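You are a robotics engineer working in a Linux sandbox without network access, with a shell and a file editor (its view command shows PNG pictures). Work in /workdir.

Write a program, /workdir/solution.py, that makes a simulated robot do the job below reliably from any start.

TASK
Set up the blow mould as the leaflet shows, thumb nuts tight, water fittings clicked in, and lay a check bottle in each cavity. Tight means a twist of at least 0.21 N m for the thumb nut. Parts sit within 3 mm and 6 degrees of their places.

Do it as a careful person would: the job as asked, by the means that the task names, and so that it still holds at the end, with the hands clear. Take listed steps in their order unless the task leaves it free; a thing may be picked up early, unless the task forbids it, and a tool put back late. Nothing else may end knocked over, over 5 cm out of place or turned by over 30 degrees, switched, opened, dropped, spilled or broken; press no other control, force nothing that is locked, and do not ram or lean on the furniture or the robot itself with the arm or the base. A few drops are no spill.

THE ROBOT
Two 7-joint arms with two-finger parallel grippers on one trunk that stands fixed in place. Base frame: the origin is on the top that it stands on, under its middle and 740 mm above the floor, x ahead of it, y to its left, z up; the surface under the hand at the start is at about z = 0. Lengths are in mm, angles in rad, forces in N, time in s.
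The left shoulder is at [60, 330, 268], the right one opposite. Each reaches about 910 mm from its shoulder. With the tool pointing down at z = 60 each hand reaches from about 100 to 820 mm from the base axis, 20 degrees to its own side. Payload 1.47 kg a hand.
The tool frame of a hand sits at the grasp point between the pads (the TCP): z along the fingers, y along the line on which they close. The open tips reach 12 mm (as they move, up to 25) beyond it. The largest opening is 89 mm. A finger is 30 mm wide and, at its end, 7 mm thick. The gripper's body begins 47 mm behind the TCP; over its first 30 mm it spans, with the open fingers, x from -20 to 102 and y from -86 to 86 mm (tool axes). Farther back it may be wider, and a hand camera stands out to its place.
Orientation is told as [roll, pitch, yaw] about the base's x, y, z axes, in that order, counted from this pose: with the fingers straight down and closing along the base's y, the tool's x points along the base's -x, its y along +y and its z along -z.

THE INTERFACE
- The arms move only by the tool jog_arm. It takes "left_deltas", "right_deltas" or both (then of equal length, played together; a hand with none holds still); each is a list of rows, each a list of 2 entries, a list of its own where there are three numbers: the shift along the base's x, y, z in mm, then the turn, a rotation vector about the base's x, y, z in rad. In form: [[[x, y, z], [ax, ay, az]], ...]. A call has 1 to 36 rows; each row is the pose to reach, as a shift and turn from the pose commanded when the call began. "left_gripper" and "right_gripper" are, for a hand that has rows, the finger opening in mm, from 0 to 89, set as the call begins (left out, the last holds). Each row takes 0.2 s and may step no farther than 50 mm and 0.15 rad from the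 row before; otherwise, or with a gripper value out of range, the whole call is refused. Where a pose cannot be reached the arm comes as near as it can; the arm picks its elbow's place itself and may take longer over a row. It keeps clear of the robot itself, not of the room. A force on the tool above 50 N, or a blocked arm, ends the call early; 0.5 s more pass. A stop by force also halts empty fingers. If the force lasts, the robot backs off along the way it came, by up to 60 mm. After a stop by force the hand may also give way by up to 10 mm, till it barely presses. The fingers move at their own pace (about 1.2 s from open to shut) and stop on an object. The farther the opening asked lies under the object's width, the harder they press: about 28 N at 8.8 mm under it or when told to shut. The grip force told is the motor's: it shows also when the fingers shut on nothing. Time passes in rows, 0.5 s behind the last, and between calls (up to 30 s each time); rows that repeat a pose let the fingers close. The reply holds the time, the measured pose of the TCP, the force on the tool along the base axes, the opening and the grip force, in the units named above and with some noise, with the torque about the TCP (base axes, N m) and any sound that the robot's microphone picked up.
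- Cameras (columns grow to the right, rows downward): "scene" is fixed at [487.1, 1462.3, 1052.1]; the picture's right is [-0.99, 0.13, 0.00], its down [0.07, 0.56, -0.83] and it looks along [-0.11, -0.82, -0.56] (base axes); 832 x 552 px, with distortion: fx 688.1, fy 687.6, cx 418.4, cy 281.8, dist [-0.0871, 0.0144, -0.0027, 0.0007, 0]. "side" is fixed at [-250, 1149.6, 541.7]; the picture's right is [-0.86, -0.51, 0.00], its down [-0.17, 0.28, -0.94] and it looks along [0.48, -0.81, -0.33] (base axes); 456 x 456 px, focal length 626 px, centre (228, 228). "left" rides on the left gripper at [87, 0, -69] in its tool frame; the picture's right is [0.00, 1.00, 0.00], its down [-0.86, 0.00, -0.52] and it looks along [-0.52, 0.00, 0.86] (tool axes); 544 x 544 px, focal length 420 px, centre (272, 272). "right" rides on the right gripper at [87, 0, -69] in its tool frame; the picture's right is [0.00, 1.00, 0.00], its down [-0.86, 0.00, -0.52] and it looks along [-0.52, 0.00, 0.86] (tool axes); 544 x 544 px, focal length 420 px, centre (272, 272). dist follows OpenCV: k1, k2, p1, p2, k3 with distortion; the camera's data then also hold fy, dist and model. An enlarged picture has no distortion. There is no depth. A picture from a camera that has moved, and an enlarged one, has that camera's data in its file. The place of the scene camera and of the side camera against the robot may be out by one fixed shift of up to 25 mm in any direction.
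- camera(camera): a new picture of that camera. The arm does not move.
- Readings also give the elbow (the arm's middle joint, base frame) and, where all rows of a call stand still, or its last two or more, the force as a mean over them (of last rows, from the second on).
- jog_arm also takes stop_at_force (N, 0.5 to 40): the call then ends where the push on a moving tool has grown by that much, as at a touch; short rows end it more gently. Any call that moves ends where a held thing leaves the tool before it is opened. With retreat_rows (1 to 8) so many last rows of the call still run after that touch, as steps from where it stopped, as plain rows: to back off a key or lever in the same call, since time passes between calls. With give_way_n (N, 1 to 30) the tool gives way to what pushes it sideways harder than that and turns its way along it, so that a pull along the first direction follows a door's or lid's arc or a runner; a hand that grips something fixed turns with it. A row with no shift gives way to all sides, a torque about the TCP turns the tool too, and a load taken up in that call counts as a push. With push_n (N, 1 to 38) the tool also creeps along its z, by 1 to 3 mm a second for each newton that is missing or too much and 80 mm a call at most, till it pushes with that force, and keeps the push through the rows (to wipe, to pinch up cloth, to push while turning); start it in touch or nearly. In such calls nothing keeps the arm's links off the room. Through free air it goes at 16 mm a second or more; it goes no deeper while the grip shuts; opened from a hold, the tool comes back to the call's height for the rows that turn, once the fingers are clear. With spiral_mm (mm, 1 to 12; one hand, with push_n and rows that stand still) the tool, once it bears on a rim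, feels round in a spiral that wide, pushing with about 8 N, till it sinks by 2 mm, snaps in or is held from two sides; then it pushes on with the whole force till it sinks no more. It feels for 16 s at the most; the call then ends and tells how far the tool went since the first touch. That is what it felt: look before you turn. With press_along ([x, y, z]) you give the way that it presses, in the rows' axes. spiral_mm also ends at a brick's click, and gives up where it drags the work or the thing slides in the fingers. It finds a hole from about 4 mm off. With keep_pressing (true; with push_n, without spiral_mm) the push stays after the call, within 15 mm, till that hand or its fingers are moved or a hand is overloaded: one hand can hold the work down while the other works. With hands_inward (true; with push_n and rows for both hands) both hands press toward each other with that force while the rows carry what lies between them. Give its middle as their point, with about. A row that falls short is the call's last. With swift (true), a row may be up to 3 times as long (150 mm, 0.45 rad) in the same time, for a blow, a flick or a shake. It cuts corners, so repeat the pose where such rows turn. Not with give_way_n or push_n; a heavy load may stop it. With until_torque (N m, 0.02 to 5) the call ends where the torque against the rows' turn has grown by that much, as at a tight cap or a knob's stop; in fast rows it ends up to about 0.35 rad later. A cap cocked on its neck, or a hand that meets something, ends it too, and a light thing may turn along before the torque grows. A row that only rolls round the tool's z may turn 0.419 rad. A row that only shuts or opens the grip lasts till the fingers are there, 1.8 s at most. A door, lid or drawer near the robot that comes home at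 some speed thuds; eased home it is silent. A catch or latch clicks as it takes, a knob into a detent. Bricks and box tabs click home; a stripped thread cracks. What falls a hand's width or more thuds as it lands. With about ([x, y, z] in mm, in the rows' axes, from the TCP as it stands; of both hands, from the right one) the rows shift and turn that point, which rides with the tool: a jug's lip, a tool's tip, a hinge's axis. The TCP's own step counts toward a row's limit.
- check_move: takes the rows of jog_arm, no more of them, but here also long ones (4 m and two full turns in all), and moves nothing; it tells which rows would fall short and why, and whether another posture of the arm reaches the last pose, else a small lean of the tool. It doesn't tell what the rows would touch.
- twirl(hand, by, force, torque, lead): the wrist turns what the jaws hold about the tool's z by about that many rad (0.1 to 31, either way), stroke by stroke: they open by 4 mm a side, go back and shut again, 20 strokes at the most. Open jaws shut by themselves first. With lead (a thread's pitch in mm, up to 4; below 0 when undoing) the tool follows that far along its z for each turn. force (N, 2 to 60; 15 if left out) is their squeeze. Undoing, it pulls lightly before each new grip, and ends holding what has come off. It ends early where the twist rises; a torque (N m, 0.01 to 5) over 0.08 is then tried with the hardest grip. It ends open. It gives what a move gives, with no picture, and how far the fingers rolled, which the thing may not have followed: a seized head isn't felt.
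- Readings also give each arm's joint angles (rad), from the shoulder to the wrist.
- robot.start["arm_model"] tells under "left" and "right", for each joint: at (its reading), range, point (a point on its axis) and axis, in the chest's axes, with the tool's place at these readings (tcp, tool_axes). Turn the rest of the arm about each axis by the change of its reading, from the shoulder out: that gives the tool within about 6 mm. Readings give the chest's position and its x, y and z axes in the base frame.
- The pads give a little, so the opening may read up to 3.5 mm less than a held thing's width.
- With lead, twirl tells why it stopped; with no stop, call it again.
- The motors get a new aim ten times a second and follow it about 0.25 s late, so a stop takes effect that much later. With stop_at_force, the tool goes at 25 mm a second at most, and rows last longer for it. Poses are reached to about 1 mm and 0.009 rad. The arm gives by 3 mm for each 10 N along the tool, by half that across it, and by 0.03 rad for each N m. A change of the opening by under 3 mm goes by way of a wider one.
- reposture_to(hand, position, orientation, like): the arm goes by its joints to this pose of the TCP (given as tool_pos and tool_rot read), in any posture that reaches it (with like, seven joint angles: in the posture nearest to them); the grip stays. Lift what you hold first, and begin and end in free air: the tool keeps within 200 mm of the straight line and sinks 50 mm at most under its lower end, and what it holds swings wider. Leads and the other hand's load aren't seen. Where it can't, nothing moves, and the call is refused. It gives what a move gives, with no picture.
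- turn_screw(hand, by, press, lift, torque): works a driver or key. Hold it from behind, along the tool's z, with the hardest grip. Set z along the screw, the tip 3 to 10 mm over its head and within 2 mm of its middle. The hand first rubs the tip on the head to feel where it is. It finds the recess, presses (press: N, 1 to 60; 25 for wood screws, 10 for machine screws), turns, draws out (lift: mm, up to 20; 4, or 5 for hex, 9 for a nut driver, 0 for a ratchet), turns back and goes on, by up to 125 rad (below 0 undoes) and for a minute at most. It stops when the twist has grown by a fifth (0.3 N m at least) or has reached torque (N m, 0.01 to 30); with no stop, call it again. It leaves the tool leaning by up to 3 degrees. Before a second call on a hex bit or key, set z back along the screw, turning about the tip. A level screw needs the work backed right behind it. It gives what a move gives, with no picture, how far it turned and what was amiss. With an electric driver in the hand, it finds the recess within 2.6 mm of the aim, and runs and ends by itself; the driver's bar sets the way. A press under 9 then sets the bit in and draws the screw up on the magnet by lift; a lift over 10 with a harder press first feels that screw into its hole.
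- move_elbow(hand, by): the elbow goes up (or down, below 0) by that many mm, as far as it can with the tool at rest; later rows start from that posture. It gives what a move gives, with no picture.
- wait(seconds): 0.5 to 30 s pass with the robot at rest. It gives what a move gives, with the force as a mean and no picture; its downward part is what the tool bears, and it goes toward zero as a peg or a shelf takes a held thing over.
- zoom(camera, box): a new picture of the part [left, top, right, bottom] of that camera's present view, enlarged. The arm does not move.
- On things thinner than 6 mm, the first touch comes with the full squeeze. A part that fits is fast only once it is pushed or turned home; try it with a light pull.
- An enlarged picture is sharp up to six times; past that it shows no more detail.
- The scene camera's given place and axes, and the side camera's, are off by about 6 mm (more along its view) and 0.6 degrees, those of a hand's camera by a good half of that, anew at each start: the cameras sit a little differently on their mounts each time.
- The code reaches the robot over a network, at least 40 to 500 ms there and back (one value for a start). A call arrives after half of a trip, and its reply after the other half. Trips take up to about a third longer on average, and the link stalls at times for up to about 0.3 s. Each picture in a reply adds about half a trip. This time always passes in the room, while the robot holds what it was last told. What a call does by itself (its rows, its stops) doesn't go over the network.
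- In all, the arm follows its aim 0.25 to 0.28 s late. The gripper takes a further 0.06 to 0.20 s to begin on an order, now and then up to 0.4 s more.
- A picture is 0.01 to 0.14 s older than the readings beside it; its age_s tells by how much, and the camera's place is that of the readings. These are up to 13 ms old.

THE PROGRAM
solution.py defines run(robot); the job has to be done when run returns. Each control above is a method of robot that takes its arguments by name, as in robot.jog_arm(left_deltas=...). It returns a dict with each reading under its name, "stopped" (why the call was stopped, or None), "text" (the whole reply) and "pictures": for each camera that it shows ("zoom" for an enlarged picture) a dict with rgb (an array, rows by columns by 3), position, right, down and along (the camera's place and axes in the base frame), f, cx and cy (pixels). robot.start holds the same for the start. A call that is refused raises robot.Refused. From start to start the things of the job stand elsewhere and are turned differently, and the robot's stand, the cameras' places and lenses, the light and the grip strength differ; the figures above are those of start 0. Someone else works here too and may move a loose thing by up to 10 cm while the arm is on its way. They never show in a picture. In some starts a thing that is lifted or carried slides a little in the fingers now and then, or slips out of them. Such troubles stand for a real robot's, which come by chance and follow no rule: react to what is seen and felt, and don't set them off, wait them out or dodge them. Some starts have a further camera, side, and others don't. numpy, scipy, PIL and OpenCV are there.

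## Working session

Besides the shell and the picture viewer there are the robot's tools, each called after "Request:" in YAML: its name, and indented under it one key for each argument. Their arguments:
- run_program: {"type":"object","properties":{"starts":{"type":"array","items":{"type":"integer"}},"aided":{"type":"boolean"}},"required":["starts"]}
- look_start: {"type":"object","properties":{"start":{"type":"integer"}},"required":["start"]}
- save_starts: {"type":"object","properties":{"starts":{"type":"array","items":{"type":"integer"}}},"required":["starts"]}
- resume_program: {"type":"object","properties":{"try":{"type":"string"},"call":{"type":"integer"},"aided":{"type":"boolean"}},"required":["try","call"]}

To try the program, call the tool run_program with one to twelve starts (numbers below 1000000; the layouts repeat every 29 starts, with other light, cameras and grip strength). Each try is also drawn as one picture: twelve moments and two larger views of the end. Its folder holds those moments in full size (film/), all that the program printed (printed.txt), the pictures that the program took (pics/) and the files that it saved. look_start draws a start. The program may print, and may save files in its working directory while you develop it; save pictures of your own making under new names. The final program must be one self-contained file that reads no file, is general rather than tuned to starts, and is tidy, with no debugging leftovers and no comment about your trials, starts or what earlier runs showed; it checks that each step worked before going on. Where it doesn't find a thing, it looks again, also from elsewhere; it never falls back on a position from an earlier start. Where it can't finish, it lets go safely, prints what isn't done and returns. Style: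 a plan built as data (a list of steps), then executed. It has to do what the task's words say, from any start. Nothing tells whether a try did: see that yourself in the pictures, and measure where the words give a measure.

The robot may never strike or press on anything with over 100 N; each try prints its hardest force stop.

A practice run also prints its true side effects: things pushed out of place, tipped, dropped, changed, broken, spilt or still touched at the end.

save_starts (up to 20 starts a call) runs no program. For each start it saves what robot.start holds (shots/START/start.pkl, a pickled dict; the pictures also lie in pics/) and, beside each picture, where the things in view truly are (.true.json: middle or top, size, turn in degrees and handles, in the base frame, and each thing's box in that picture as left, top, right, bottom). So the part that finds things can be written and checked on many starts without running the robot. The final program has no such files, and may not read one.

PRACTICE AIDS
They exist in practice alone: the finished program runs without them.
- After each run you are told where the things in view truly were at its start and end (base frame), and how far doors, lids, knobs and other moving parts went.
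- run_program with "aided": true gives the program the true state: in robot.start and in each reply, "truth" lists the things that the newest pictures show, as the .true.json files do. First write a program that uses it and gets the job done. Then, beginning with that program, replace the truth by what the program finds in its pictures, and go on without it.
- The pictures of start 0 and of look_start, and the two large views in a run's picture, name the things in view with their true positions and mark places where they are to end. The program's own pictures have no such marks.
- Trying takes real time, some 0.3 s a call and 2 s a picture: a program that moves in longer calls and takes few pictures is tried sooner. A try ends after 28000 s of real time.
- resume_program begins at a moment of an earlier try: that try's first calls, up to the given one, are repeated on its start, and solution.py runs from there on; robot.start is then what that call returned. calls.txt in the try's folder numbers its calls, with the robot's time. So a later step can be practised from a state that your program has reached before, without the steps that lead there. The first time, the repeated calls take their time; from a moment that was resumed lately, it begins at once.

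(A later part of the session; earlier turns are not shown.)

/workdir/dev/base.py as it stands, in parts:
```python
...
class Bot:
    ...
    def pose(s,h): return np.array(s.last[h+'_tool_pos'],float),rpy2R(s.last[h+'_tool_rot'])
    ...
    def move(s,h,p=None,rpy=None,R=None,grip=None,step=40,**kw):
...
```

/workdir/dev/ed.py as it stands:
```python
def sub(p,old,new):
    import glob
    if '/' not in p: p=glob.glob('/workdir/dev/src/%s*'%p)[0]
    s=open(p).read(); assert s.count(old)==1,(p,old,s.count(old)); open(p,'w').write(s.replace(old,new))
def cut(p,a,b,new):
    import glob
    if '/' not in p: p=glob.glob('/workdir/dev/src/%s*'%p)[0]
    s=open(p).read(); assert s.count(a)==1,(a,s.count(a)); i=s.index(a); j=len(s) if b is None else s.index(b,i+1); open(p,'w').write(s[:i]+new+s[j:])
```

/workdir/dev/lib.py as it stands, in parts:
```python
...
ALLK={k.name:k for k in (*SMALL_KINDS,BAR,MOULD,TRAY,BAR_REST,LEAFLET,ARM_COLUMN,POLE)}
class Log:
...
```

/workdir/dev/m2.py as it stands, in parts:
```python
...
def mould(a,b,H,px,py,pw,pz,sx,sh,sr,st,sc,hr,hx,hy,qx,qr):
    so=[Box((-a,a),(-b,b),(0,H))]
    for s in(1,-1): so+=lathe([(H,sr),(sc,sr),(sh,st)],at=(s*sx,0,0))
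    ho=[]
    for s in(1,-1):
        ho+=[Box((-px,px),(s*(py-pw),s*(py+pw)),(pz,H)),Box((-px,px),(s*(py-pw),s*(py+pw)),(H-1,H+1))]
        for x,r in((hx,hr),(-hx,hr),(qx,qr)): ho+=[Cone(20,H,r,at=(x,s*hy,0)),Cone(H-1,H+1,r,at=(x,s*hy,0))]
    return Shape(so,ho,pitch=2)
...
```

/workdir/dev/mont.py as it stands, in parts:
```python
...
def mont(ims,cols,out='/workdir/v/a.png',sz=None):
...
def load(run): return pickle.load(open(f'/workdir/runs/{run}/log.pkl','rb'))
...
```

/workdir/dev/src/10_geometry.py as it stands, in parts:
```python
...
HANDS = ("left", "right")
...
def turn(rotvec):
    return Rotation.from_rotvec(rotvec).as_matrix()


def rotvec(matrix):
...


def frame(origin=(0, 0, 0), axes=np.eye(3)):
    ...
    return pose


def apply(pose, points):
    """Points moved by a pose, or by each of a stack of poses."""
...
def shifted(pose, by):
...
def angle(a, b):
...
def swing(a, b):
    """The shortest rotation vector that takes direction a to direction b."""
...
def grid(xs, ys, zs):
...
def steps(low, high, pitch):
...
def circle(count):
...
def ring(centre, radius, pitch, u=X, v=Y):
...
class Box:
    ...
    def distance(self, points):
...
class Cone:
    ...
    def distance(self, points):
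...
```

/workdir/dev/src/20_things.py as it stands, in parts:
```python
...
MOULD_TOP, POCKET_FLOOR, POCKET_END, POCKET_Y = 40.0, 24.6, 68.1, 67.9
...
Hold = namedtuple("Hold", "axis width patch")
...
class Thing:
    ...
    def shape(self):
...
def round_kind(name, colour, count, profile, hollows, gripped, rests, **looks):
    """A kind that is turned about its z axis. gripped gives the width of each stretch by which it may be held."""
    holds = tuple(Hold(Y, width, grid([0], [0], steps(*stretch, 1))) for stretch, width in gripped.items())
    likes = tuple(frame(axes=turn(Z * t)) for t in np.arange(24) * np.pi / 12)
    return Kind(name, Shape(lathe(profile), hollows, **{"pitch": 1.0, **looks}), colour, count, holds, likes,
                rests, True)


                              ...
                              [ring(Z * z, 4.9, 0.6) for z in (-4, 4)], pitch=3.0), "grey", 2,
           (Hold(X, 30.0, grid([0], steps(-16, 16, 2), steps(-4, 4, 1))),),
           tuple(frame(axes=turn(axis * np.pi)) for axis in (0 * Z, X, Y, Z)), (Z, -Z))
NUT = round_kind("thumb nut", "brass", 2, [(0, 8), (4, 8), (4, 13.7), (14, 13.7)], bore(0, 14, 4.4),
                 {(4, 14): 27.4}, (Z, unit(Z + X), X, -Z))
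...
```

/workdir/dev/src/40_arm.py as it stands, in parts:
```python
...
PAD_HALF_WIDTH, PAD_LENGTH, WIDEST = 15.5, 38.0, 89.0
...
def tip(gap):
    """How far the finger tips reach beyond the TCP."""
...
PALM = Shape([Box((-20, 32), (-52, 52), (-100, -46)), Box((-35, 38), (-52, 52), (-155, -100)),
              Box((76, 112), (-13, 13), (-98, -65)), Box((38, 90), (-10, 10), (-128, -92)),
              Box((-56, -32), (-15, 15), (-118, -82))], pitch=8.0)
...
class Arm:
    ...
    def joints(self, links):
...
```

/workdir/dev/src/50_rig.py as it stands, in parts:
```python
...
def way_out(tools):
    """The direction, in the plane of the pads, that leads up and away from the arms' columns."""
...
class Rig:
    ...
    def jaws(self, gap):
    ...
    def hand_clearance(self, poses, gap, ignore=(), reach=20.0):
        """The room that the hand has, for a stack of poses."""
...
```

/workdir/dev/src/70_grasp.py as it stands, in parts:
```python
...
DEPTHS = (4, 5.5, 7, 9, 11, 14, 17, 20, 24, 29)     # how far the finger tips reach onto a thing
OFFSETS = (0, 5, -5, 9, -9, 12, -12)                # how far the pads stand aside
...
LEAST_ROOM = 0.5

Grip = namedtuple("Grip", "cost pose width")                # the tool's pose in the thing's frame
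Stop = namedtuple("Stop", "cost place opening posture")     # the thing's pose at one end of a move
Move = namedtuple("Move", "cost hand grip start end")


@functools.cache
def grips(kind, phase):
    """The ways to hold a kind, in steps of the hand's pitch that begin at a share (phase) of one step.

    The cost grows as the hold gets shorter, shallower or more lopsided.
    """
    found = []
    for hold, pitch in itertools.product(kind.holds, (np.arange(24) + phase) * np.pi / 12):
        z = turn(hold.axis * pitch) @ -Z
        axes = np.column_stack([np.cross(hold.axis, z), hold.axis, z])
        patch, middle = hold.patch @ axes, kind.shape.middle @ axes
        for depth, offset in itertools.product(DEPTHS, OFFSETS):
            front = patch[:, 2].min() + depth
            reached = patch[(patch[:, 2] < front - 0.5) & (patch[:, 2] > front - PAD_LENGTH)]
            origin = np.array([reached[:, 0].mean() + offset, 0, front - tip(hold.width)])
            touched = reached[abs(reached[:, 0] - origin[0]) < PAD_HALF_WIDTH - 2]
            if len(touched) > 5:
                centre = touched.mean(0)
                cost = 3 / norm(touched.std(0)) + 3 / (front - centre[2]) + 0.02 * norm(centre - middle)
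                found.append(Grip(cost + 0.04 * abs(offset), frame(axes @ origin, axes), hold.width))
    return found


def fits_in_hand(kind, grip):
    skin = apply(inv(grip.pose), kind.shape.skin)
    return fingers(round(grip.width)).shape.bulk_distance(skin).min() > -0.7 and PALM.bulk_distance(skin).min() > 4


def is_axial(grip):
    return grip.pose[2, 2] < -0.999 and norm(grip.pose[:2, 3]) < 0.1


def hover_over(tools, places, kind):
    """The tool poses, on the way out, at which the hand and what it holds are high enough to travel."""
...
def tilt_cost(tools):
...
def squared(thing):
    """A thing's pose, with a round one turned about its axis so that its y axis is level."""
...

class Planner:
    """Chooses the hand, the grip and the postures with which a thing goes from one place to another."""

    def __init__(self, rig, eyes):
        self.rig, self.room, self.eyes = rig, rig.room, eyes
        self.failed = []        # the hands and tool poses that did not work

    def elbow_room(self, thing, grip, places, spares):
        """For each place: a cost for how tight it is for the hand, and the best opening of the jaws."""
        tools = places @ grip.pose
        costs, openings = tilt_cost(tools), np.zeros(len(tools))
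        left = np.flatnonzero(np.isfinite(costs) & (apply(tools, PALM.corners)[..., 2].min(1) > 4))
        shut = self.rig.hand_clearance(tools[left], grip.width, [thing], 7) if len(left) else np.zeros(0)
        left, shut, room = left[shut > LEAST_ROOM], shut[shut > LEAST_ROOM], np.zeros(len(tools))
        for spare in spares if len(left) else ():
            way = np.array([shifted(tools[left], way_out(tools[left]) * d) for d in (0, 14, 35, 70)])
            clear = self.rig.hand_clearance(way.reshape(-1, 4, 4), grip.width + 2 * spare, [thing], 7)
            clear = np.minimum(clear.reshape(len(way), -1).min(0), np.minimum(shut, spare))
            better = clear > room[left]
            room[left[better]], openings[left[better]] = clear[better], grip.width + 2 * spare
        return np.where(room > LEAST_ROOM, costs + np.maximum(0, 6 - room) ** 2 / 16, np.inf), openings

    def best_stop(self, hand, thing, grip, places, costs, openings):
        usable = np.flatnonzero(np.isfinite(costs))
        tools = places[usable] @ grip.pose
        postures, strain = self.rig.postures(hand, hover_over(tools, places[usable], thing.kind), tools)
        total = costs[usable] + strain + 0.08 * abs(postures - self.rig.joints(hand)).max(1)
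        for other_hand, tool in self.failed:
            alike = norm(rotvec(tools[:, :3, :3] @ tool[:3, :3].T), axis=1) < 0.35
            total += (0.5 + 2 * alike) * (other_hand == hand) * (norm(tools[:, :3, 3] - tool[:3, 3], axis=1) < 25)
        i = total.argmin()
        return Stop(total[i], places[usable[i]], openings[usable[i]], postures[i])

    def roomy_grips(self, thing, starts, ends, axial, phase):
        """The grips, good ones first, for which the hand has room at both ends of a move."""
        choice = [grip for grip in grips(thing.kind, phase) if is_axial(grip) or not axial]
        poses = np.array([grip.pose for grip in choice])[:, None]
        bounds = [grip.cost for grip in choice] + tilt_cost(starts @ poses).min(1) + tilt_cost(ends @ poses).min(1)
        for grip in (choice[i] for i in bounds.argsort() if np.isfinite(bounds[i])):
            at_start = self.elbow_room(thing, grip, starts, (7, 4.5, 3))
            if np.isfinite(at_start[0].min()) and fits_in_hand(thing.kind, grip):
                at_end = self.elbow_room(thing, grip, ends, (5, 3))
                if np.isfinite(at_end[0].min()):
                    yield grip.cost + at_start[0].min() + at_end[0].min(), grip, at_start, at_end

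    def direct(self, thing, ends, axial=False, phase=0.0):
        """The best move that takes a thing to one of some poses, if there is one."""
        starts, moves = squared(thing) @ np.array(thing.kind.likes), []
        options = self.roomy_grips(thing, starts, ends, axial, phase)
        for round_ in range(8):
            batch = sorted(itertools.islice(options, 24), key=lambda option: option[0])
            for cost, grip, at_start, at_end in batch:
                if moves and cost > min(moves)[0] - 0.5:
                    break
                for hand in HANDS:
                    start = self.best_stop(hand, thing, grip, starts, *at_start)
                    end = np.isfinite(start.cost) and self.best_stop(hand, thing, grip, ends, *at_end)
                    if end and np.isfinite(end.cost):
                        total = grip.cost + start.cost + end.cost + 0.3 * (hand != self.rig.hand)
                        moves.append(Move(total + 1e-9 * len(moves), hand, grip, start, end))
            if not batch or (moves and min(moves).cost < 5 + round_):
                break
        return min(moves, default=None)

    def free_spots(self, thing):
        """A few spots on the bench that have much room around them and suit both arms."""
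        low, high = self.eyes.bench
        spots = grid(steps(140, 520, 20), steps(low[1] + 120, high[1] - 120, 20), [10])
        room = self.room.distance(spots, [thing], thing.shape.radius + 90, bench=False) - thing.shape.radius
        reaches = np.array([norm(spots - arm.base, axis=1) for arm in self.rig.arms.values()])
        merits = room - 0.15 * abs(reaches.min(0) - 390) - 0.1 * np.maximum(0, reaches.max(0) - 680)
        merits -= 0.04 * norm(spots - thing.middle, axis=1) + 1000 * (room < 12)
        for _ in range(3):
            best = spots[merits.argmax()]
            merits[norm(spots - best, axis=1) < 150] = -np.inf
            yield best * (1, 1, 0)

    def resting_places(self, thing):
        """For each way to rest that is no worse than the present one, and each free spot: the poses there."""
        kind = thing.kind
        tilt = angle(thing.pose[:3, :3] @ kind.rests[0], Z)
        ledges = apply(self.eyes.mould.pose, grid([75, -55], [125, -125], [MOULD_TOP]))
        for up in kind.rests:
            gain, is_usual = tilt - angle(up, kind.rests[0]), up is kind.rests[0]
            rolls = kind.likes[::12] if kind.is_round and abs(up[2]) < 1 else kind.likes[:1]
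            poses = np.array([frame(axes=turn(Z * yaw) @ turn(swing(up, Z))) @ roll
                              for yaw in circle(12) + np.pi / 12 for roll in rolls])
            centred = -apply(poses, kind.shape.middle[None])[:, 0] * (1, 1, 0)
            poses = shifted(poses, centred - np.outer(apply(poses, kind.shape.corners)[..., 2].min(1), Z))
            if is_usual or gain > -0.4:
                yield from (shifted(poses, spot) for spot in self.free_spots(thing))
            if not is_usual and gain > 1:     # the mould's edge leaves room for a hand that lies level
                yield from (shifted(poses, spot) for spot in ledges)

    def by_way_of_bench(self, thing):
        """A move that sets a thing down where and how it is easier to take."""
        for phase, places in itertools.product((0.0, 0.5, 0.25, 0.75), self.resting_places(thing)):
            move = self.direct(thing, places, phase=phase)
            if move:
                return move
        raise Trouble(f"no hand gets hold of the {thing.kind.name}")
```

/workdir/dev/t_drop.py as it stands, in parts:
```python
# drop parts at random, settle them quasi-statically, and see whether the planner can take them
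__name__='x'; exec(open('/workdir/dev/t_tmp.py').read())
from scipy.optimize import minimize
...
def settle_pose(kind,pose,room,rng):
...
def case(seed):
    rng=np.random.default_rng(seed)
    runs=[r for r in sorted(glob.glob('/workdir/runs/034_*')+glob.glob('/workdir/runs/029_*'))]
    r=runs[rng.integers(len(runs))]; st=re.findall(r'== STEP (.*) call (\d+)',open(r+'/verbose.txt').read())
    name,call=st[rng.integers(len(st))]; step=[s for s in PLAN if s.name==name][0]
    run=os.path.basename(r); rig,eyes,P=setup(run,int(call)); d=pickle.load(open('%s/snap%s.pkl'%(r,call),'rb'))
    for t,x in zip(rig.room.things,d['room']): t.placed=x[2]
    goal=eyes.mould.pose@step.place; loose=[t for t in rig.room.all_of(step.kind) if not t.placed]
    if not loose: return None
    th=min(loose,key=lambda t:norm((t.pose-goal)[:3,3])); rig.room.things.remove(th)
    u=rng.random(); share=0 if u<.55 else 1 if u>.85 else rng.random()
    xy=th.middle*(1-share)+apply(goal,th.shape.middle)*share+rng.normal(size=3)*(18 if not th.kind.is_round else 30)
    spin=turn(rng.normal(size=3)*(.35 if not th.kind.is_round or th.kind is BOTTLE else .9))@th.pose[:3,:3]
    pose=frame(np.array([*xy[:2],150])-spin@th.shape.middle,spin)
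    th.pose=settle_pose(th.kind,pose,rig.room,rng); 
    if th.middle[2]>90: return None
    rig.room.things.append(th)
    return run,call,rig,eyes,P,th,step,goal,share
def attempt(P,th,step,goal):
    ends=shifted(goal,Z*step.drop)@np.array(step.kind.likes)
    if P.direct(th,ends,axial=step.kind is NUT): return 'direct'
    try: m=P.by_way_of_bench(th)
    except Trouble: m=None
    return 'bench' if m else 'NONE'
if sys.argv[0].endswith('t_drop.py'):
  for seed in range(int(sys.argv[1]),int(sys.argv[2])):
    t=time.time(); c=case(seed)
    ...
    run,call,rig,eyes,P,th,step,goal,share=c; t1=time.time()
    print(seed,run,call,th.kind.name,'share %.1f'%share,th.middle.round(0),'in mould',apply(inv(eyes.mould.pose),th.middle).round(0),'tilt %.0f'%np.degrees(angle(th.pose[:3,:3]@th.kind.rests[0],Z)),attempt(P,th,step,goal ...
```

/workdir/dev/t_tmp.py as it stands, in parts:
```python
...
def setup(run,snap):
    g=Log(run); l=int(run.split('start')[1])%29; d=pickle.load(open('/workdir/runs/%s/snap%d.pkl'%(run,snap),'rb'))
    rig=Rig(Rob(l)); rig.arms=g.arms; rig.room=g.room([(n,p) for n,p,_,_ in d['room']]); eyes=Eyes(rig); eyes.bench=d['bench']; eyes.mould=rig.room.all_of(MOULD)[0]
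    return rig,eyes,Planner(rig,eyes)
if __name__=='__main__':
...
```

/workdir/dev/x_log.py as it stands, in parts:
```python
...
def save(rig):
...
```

```bash
cd /workdir; ls -la runs/*/log.pkl | awk '{print $5,$9}' | tail -20; cat dev/ed.py dev/build.py; cat dev/mont.py
```

```text
17255492 runs/021_start18/log.pkl
14430469 runs/021_start4/log.pkl
15265545 runs/022_start11/log.pkl
16603423 runs/022_start14/log.pkl
14008481 runs/022_start18/log.pkl
17904048 runs/022_start25/log.pkl
3544501 runs/022_start26/log.pkl
15031032 runs/022_start27/log.pkl
15329233 runs/022_start4/log.pkl
15803839 runs/022_start5/log.pkl
38819108 runs/023_start17/log.pkl
37554304 runs/023_start20/log.pkl
29283779 runs/025_start3/log.pkl
39370586 runs/025_start5/log.pkl
3929168 runs/026_start2/log.pkl
3831359 runs/026_start6/log.pkl
170922 runs/027_start2/log.pkl
197695 runs/027_start6/log.pkl
633549 runs/033_start2/log.pkl
595575 runs/033_start6/log.pkl
def sub(p,old,new):
    import glob
    if '/' not in p: p=glob.glob('/workdir/dev/src/%s*'%p)[0]
    s=open(p).read(); assert s.count(old)==1,(p,old,s.count(old)); open(p,'w').write(s.replace(old,new))
def cut(p,a,b,new):
    import glob
    if '/' not in p: p=glob.glob('/workdir/dev/src/%s*'%p)[0]
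    s=open(p).read(); assert s.count(a)==1,(a,s.count(a)); i=s.index(a); j=len(s) if b is None else s.index(b,i+1); open(p,'w').write(s[:i]+new+s[j:])
import glob,sys
def source(): return '\n\n'.join(open(f).read().rstrip('\n')+'\n' for f in sorted(glob.glob('/workdir/dev/src/*.py')))
if __name__=='__main__':
    s=source()
    if len(sys.argv)>1: s+="\nexec(open('/workdir/dev/%s').read())\n"%sys.argv[1]
    open('/workdir/solution.py','w').write(s); print(len(s.split('\n')),'lines')
import cv2,numpy as np,pickle,sys
def mont(ims,cols,out='/workdir/v/a.png',sz=None):
    ims=[np.ascontiguousarray(i) for i in ims]
    if sz: ims=[cv2.resize(i,sz if isinstance(sz,tuple) else (sz,sz),interpolation=cv2.INTER_AREA) for i in ims]
    H=max(i.shape[0] for i in ims);W=max(i.shape[1] for i in ims)
    rows=-(-len(ims)//cols); o=np.zeros((rows*H,cols*W,3),np.uint8)
    for k,i in enumerate(ims):
        if i.ndim==2: i=np.dstack([i]*3)
        o[k//cols*H:k//cols*H+i.shape[0],k%cols*W:k%cols*W+i.shape[1]]=i
    cv2.imwrite(out,o[:,:,::-1])
def load(run): return pickle.load(open(f'/workdir/runs/{run}/log.pkl','rb'))
if __name__=='__main__':
    L=load(sys.argv[1]); a,b,c=map(int,sys.argv[2:5]); sz=int(sys.argv[5]) if len(sys.argv)>5 else None
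    mont([p['rgb'] for p in L[a:b]],c,sz=sz)
```

```bash
cd /workdir; cat > /tmp/e1.py <<'E'
exec(open('/workdir/dev/ed.py').read())
sub('20','''    holds = tuple(Hold(Y, width, grid([0], [0], steps(*stretch, 1))) for stretch, width in gripped.items())
''','''    holds = tuple(Hold(Y, width, grid([0], [0], steps(*stretch, 1))) for stretch, width in gripped.items())
    length, end = profile[-1][0], min(profile[0][1], profile[-1][1])
    if length < 60:
        holds += (Hold(Z, length, np.vstack([ring(Z * length / 2, r, 1)[:, :3] for r in (end / 3, end)])),)
''')
sub('20','''           (Hold(X, 30.0, grid([0], steps(-16, 16, 2), steps(-4, 4, 1))),),
''','''           tuple(Hold(X, 30.0, grid([0], y + steps(-16, 16, 2), steps(-4, 4, 1))) for y in (0, 30)),
''')
cut('70','Grip = namedtuple','def fits_in_hand','''Stop = namedtuple("Stop", "cost place opening posture")     # the thing's pose at one end of a move
Move = namedtuple("Move", "cost hand grip start end")


@dataclass(eq=False)
class Grip:
    cost: float
    pose: np.ndarray    # the tool's pose in the thing's frame
    width: float


@functools.cache
def grips(kind, phase):
    """The ways to hold a kind, in steps of the hand's pitch that begin at a share (phase) of one step.

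    The cost grows as the hold gets shorter, shallower or more lopsided.
    """
    found = []
    for hold in kind.holds:
        is_endwise = hold.axis is Z     # all pitches are alike then
        for pitch in (np.arange(1 if is_endwise else 24) + phase) * np.pi / 12:
            z = turn(hold.axis * pitch) @ (X if is_endwise else -Z)
            axes = np.column_stack([np.cross(hold.axis, z), hold.axis, z])
            patch, middle = hold.patch @ axes, kind.shape.middle @ axes
            for depth, offset in itertools.product(DEPTHS, OFFSETS):
                front = patch[:, 2].min() + depth
                reached = patch[(patch[:, 2] < front - 0.5) & (patch[:, 2] > front - PAD_LENGTH)]
                origin = np.array([reached[:, 0].mean() + offset, patch[0, 1], front - tip(hold.width)])
                touched = reached[abs(reached[:, 0] - origin[0]) < PAD_HALF_WIDTH - 2]
                if len(touched) > 5:
                    centre = touched.mean(0)
                    cost = 3 / norm(touched.std(0)) + 3 / (front - centre[2]) + 0.02 * norm(centre - middle)
                    found.append(Grip(cost + 0.04 * abs(offset) + is_endwise, frame(axes @ origin, axes), hold.width))
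    return found


''')
cut('70','class Planner:',None,'''class Planner:
    """Chooses the hand, the grip and the postures with which a thing goes from where it is to another place."""

    def __init__(self, eyes, thing, failed):
        self.rig, self.room, self.eyes, self.thing, self.kind = eyes.rig, eyes.room, eyes, thing, thing.kind
        self.failed = failed        # the hands and tool poses that did not work
        self.starts = squared(thing) @ np.array(thing.kind.likes)
        self.room_at_start = functools.cache(lambda grip: self.elbow_room(grip, self.starts, (7, 4.5, 3)))
        self.start = functools.cache(
            lambda hand, grip: self.best_stop(hand, grip, self.starts, *self.room_at_start(grip)))

    def elbow_room(self, grip, places, spares):
        """For each place: a cost for how tight it is for the hand, and the best opening of the jaws."""
        tools = places @ grip.pose
        costs, openings = tilt_cost(tools), np.zeros(len(tools))
        left = np.flatnonzero(np.isfinite(costs) & (apply(tools, PALM.corners)[..., 2].min(1) > 4))
        shut = self.rig.hand_clearance(tools[left], grip.width, [self.thing], 7) if len(left) else np.zeros(0)
        left, shut, room = left[shut > LEAST_ROOM], shut[shut > LEAST_ROOM], np.zeros(len(tools))
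        for spare in spares if len(left) else ():
            way = np.array([shifted(tools[left], way_out(tools[left]) * d) for d in (0, 14, 35, 70)])
            clear = self.rig.hand_clearance(way.reshape(-1, 4, 4), grip.width + 2 * spare, [self.thing], 7)
            clear = np.minimum(clear.reshape(len(way), -1).min(0), np.minimum(shut, spare))
            better = clear > room[left]
            room[left[better]], openings[left[better]] = clear[better], grip.width + 2 * spare
        return np.where(room > LEAST_ROOM, costs + np.maximum(0, 6 - room) ** 2 / 16, np.inf), openings

    def reluctance(self, hand, tools):
        """A cost for each tool pose that is like one that did not work."""
        costs = np.zeros(len(tools))
        for other_hand, tool in self.failed:
            alike = norm(rotvec(tools[:, :3, :3] @ tool[:3, :3].T), axis=1) < 0.35
            costs += (0.5 + 2 * alike) * (other_hand == hand) * (norm(tools[:, :3, 3] - tool[:3, 3], axis=1) < 25)
        return costs

    def best_stop(self, hand, grip, places, costs, openings):
        usable = np.flatnonzero(np.isfinite(costs))
        tools = places[usable] @ grip.pose
        postures, strain = self.rig.postures(hand, hover_over(tools, places[usable], self.kind), tools)
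        total = costs[usable] + strain + self.reluctance(hand, tools)
        total += 0.08 * abs(postures - self.rig.joints(hand)).max(1)
        i = total.argmin()
        return Stop(total[i], places[usable[i]], openings[usable[i]], postures[i])

    def roomy_grips(self, ends, axial, phase):
        """The grips, good ones first, for which the hand has room at both ends of a move."""
        choice = [grip for grip in grips(self.kind, phase) if is_axial(grip) or not axial]
        poses = np.array([grip.pose for grip in choice])[:, None]
        bounds = [grip.cost for grip in choice] + tilt_cost(self.starts @ poses).min(1) + tilt_cost(ends @ poses).min(1)
        for grip in (choice[i] for i in bounds.argsort() if np.isfinite(bounds[i])):
            tightness = self.room_at_start(grip)[0].min()
            if np.isfinite(tightness) and fits_in_hand(self.kind, grip):
                at_end = self.elbow_room(grip, ends, (5, 3))
                if np.isfinite(at_end[0].min()):
                    yield grip.cost + tightness + at_end[0].min(), grip, at_end

    def direct(self, ends, axial=False, phase=0.0):
        """The best move that takes the thing to one of some poses, if there is one."""
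        options, moves = self.roomy_grips(ends, axial, phase), []
        for round_ in range(8):
            batch = sorted(itertools.islice(options, 24), key=lambda option: option[0])
            for cost, grip, at_end in batch:
                if moves and cost > min(moves)[0] - 0.5:
                    break
                for hand in HANDS:
                    start = self.start(hand, grip)
                    end = np.isfinite(start.cost) and self.best_stop(hand, grip, ends, *at_end)
                    if end and np.isfinite(end.cost):
                        total = grip.cost + start.cost + end.cost + 0.3 * (hand != self.rig.hand)
                        moves.append(Move(total + 1e-9 * len(moves), hand, grip, start, end))
            if not batch or (moves and min(moves).cost < 5 + round_):
                break
        return min(moves, default=None)

    def free_spots(self):
        """A few spots on the bench that have much room around them and suit both arms."""
        thing, (low, high) = self.thing, self.eyes.bench
        spots = grid(steps(140, 520, 20), steps(low[1] + 120, high[1] - 120, 20), [10])
        room = self.room.distance(spots, [thing], thing.shape.radius + 90, bench=False) - thing.shape.radius
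        reaches = np.array([norm(spots - arm.base, axis=1) for arm in self.rig.arms.values()])
        merits = room - 0.15 * abs(reaches.min(0) - 390) - 0.1 * np.maximum(0, reaches.max(0) - 680)
        merits -= 0.04 * norm(spots - thing.middle, axis=1) + 1000 * (room < 12)
        for _ in range(3):
            best = spots[merits.argmax()]
            merits[norm(spots - best, axis=1) < 150] = -np.inf
            yield best * (1, 1, 0)

    def resting_places(self):
        """For each way to rest that is no worse than the present one, and each free spot: the poses there."""
        kind = self.kind
        tilt = angle(self.thing.pose[:3, :3] @ kind.rests[0], Z)
        ledges = apply(self.eyes.mould.pose, grid([75, -55], [125, -125], [MOULD_TOP]))
        for up in kind.rests:
            gain, is_usual = tilt - angle(up, kind.rests[0]), up is kind.rests[0]
            rolls = kind.likes[::12] if kind.is_round and abs(up[2]) < 1 else kind.likes[:1]
            poses = np.array([frame(axes=turn(Z * yaw) @ turn(swing(up, Z))) @ roll
                              for yaw in circle(12) + np.pi / 12 for roll in rolls])
            centred = -apply(poses, kind.shape.middle[None])[:, 0] * (1, 1, 0)
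            poses = shifted(poses, centred - np.outer(apply(poses, kind.shape.corners)[..., 2].min(1), Z))
            if is_usual or gain > -0.4:
                yield from (shifted(poses, spot) for spot in self.free_spots())
            if not is_usual and gain > 1:     # the mould's edge leaves room for a hand that lies level
                yield from (shifted(poses, spot) for spot in ledges)

    def by_way_of_bench(self):
        """A move that sets the thing down where and how it is easier to take, if there is one."""
        tries = itertools.product((0.0, 0.5, 0.25, 0.75), self.resting_places())
        return next(filter(None, (self.direct(places, phase=phase) for phase, places in tries)), None)
''')
E
python3 /tmp/e1.py; python3 - <<'E'
exec(open('/workdir/dev/ed.py').read())
sub('/workdir/dev/t_tmp.py',"g=Log(run); l=","l=")
sub('/workdir/dev/t_tmp.py',"rig.arms=g.arms; rig.room=g.room([(n,p) for n,p,_,_ in d['room']]);","rig.room.things=[Thing(ALLK[n],p.copy(),placed=pl) for n,p,pl,_ in d['room']];")
sub('/workdir/dev/t_tmp.py',"return rig,eyes,Planner(rig,eyes)","return rig,eyes,None")
cut('/workdir/dev/t_drop.py','def attempt(','if sys.argv','''def attempt(eyes,th,step,goal):
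    P=Planner(eyes,th,[]); ends=shifted(goal,Z*step.drop)@np.array(step.kind.likes)
    if P.direct(ends,axial=step.kind is NUT): return 'direct'
    m=P.by_way_of_bench()
    return 'bench'+' endwise'*int(abs(m.grip.pose[2,1])>.9)+' %.1f'%m.cost if m else 'NONE'
''')
sub('/workdir/dev/t_drop.py',"attempt(P,th,step,goal),'%.0f","attempt(eyes,th,step,goal),'%.0f")
sub('/workdir/dev/t_drop.py',"for seed in range(int(sys.argv[1]),int(sys.argv[2])):","for seed in eval(sys.argv[1]):")
E
export OMP_NUM_THREADS=1; (timeout 560 python3 dev/t_drop.py "[1,5,7,21,27]" > v/drop1.txt 2>&1 &) ; timeout 560 python3 dev/t_drop.py "[40,154,158,169,181]" > v/drop2.txt 2>&1; sleep 20; cat v/drop[12].txt
```

```text
1 029_start9 358 thumb nut share 1.0 [266. -77.  47.] in mould [-38. -28.  47.] tilt 0 NONE 3+25s
5 034_start16 577 guide pin share 0.5 [264. 310.  19.] in mould [-41. 159.  19.] tilt 86 bench endwise 5.3 3+6s
7 034_start27 448 red water fitting share 1.0 [208. -11.   9.] in mould [ -97. -161.    9.] tilt 91 bench endwise 4.9 2+5s
21 029_start25 548 guide pin share 0.7 [427.  17.   9.] in mould [123.  67.   9.] tilt 95 NONE 2+17s
27 029_start0 589 guide bush share 0.0 [ 424. -144.   10.] in mould [ 119. -195.   10.] tilt 90 bench endwise 3.0 1+4s
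40 034_start1 535 guide bush share 0.9 [ 347. -131.   10.] in mould [  42. -181.   10.] tilt 90 bench endwise 4.4 2+7s
154 029_start25 399 blue water fitting share 0.2 [ 128. -261.    9.] in mould [-176. -211.    9.] tilt 91 bench endwise 5.2 0+4s
158 029_start7 806 check bottle share 0.6 [ 315. -333.   26.] in mould [   8. -183.   26.] tilt 62 NONE 6+43s
169 034_start22 314 thumb nut share 0.5 [414. -47.  14.] in mould [109. -97.  14.] tilt 90 NONE 1+19s
181 034_start18 543 guide pin share 0.4 [299. 182.  48.] in mould [ -7. -68.  48.] tilt 95 NONE 4+25s
```

```bash
cd /workdir; python3 - <<'E'
exec(open('/workdir/dev/ed.py').read())
sub('/workdir/dev/t_drop.py',"    th.pose=settle_pose(th.kind,pose,rig.room,rng); \n","""    f='/workdir/v/drops/%d.npy'%seed
    if not os.path.exists(f): np.save(f,settle_pose(th.kind,pose,rig.room,rng))
    th.pose=np.load(f)
""")
sub('/workdir/dev/t_drop.py',"runs=[r for r in sorted(glob.glob('/workdir/runs/034_*')+glob.glob('/workdir/runs/029_*'))]","runs=[r for r in sorted(glob.glob('/workdir/runs/034_*')+glob.glob('/workdir/runs/029_*'))]")
E
mkdir -p v/drops; export OMP_NUM_THREADS=1; nohup python3 dev/t_drop.py "range(0,220)" > v/drop1.txt 2>&1 &
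export OMP_NUM_THREADS=1; cd /workdir; nohup python3 dev/t_drop.py "range(220,440)" > v/drop2.txt 2>&1 &
cd /workdir; cat > dev/t_top.py <<'E'
def top(room,centre,half=130,px=420,hl=None,extra=()):
    """height map by sphere tracing"""
    xs=np.linspace(-half,half,px); P=grid(centre[0]-xs,centre[1]-xs,[130.]).reshape(-1,3); who=np.zeros(len(P),int)-1; H=np.zeros(len(P))
    for i,t in enumerate([*room.things,*extra]):
        c=apply(t.pose,t.shape.corners); lo,hi=c.min(0),c.max(0)
        idx=np.flatnonzero(((P[:,:2]>lo[:2]-1)&(P[:,:2]<hi[:2]+1)).all(1))
        if not len(idx): continue
        Q=P[idx].copy(); Q[:,2]=min(hi[2]+1,130); b=inv(t.pose)
        for _ in range(60):
            d=t.shape.distance(apply(b,Q)); Q[:,2]-=np.where(Q[:,2]>lo[2]-2,np.maximum(d,0)+.3*(d>.05),0)
        hit=(d<.3)&(Q[:,2]>H[idx]); H[idx[hit]]=Q[hit,2]; who[idx[hit]]=i
    g=(60+H*2.2).clip(0,255); im=np.dstack([g]*3).reshape(px,px,3); w=who.reshape(px,px)
    for i,t in enumerate([*room.things,*extra]):
        if t is hl: im[w==i]=im[w==i]*(1.6,.6,.6)+(50,0,0)
        elif t in extra: im[w==i]=im[w==i]*(.6,1.2,.6)
    im[np.hypot(*np.gradient(H.reshape(px,px)))>1.5]*=.4
    return im.clip(0,255).astype(np.uint8)
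E
sleep 570; cat v/drop[12].txt | wc -l; grep -h NONE v/drop[12].txt
```

```text
152
1 029_start9 358 thumb nut share 1.0 [266. -77.  47.] in mould [-38. -28.  47.] tilt 0 NONE 2+20s
21 029_start25 548 guide pin share 0.7 [427.  17.   9.] in mould [123.  67.   9.] tilt 95 NONE 2+17s
62 029_start9 398 blue water fitting share 0.8 [190.  23.   9.] in mould [-113.   72.    9.] tilt 91 NONE 2+22s
84 034_start16 553 guide bush share 1.0 [261.  61.  46.] in mould [-45. -90.  46.] tilt 43 NONE 1+33s
226 034_start22 495 guide bush share 1.0 [261. 129.  42.] in mould [-44.  79.  42.] tilt 70 NONE 1+30s
232 034_start16 455 blue water fitting share 0.6 [186. 113.   9.] in mould [-120.  -38.    9.] tilt 91 NONE 2+19s
240 034_start22 464 red water fitting share 0.0 [ 360. -134.    9.] in mould [  55. -184.    9.] tilt 91 NONE 1+19s
249 034_start18 641 check bottle share 1.0 [296. 177.  54.] in mould [ -9. -73.  54.] tilt 14 NONE 1+60s
257 034_start19 503 guide bush share 0.6 [ 368. -311.   18.] in mould [  63. -161.   18.] tilt 91 NONE 4+22s
262 034_start18 593 guide pin share 0.9 [267.  63.  10.] in mould [ -38. -187.   10.] tilt 98 NONE 4+22s
270 034_start15 224 neck insert share 0.5 [171.  31.  17.] in mould [-134.   31.   17.] tilt 125 NONE 2+6s
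276 034_start16 577 guide pin share 0.0 [133. 274.   9.] in mould [-172.  124.    9.] tilt 95 NONE 0+17s
```

```bash
cd /workdir; sleep 400; cat > dev/t_dshow.py <<'E'
exec(open('/workdir/dev/t_drop.py').read()); exec(open('/workdir/dev/t_top.py').read())
ims=[]
for seed in eval(sys.argv[1]):
    run,call,rig,eyes,P,th,step,goal,share=case(seed); im=top(rig.room,th.middle,110,330,hl=th); cv2.putText(im,str(seed),(5,20),0,.7,(255,255,0),2); ims.append(im)
mont(ims,5)
E
cat v/drop[12].txt | wc -l; grep -h NONE v/drop[12].txt | tail -n +1 | cut -c1-130; python3 dev/t_dshow.py "[$(grep -h NONE v/drop[12].txt | cut -d' ' -f1 | tr '\n' ',')]"
```

```text
310
1 029_start9 358 thumb nut share 1.0 [266. -77.  47.] in mould [-38. -28.  47.] tilt 0 NONE 2+20s
21 029_start25 548 guide pin share 0.7 [427.  17.   9.] in mould [123.  67.   9.] tilt 95 NONE 2+17s
62 029_start9 398 blue water fitting share 0.8 [190.  23.   9.] in mould [-113.   72.    9.] tilt 91 NONE 2+22s
84 034_start16 553 guide bush share 1.0 [261.  61.  46.] in mould [-45. -90.  46.] tilt 43 NONE 1+33s
90 034_start16 304 clamp bar share 0.5 [427. 171.   7.] in mould [121.  20.   7.] tilt 2 NONE 3+12s
108 029_start0 656 guide pin share 0.1 [ 371. -345.   27.] in mould [  66. -396.   27.] tilt 95 NONE 1+13s
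113 029_start25 163 base insert share 0.0 [452. 311.  13.] in mould [148. 361.  13.] tilt 125 NONE 0+7s
129 034_start1 296 clamp bar share 0.0 [426. 125.  12.] in mould [121.  75.  12.] tilt 6 NONE 2+12s
140 034_start16 522 guide bush share 0.7 [282.  94.  43.] in mould [-23. -56.  43.] tilt 88 NONE 1+24s
158 029_start7 806 check bottle share 0.6 [ 315. -333.   26.] in mould [   8. -183.   26.] tilt 62 NONE 3+36s
169 034_start22 314 thumb nut share 0.5 [414. -47.  14.] in mould [109. -97.  14.] tilt 90 NONE 2+18s
226 034_start22 495 guide bush share 1.0 [261. 129.  42.] in mould [-44.  79.  42.] tilt 70 NONE 1+30s
232 034_start16 455 blue water fitting share 0.6 [186. 113.   9.] in mould [-120.  -38.    9.] tilt 91 NONE 2+19s
240 034_start22 464 red water fitting share 0.0 [ 360. -134.    9.] in mould [  55. -184.    9.] tilt 91 NONE 1+19s
249 034_start18 641 check bottle share 1.0 [296. 177.  54.] in mould [ -9. -73.  54.] tilt 14 NONE 1+60s
257 034_start19 503 guide bush share 0.6 [ 368. -311.   18.] in mould [  63. -161.   18.] tilt 91 NONE 4+22s
262 034_start18 593 guide pin share 0.9 [267.  63.  10.] in mould [ -38. -187.   10.] tilt 98 NONE 4+22s
270 034_start15 224 neck insert share 0.5 [171.  31.  17.] in mould [-134.   31.   17.] tilt 125 NONE 2+6s
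276 034_start16 577 guide pin share 0.0 [133. 274.   9.] in mould [-172.  124.    9.] tilt 95 NONE 0+17s
282 034_start19 443 red water fitting share 0.0 [ 346. -341.    9.] in mould [  41. -191.    9.] tilt 91 NONE 4+17s
287 034_start22 608 guide pin share 0.0 [ 164. -212.    9.] in mould [-141. -262.    9.] tilt 95 NONE 1+11s
300 029_start0 589 guide bush share 0.4 [349.   5.  48.] in mould [ 44. -46.  48.] tilt 44 NONE 1+22s
301 029_start13 281 clamp bar share 0.0 [423. 170.   8.] in mould [118.  21.   8.] tilt 2 NONE 3+12s
310 029_start12 380 thumb nut share 1.0 [ 270. -170.   47.] in mould [-34. -19.  47.] tilt 0 NONE 1+20s
327 029_start7 527 red water fitting share 0.0 [  71. -416.    9.] in mould [-235. -266.    9.] tilt 91 NONE 0+10s
340 029_start0 635 guide pin share 0.8 [301. 119.  47.] in mould [-4. 68. 47.] tilt 95 NONE 3+25s
```

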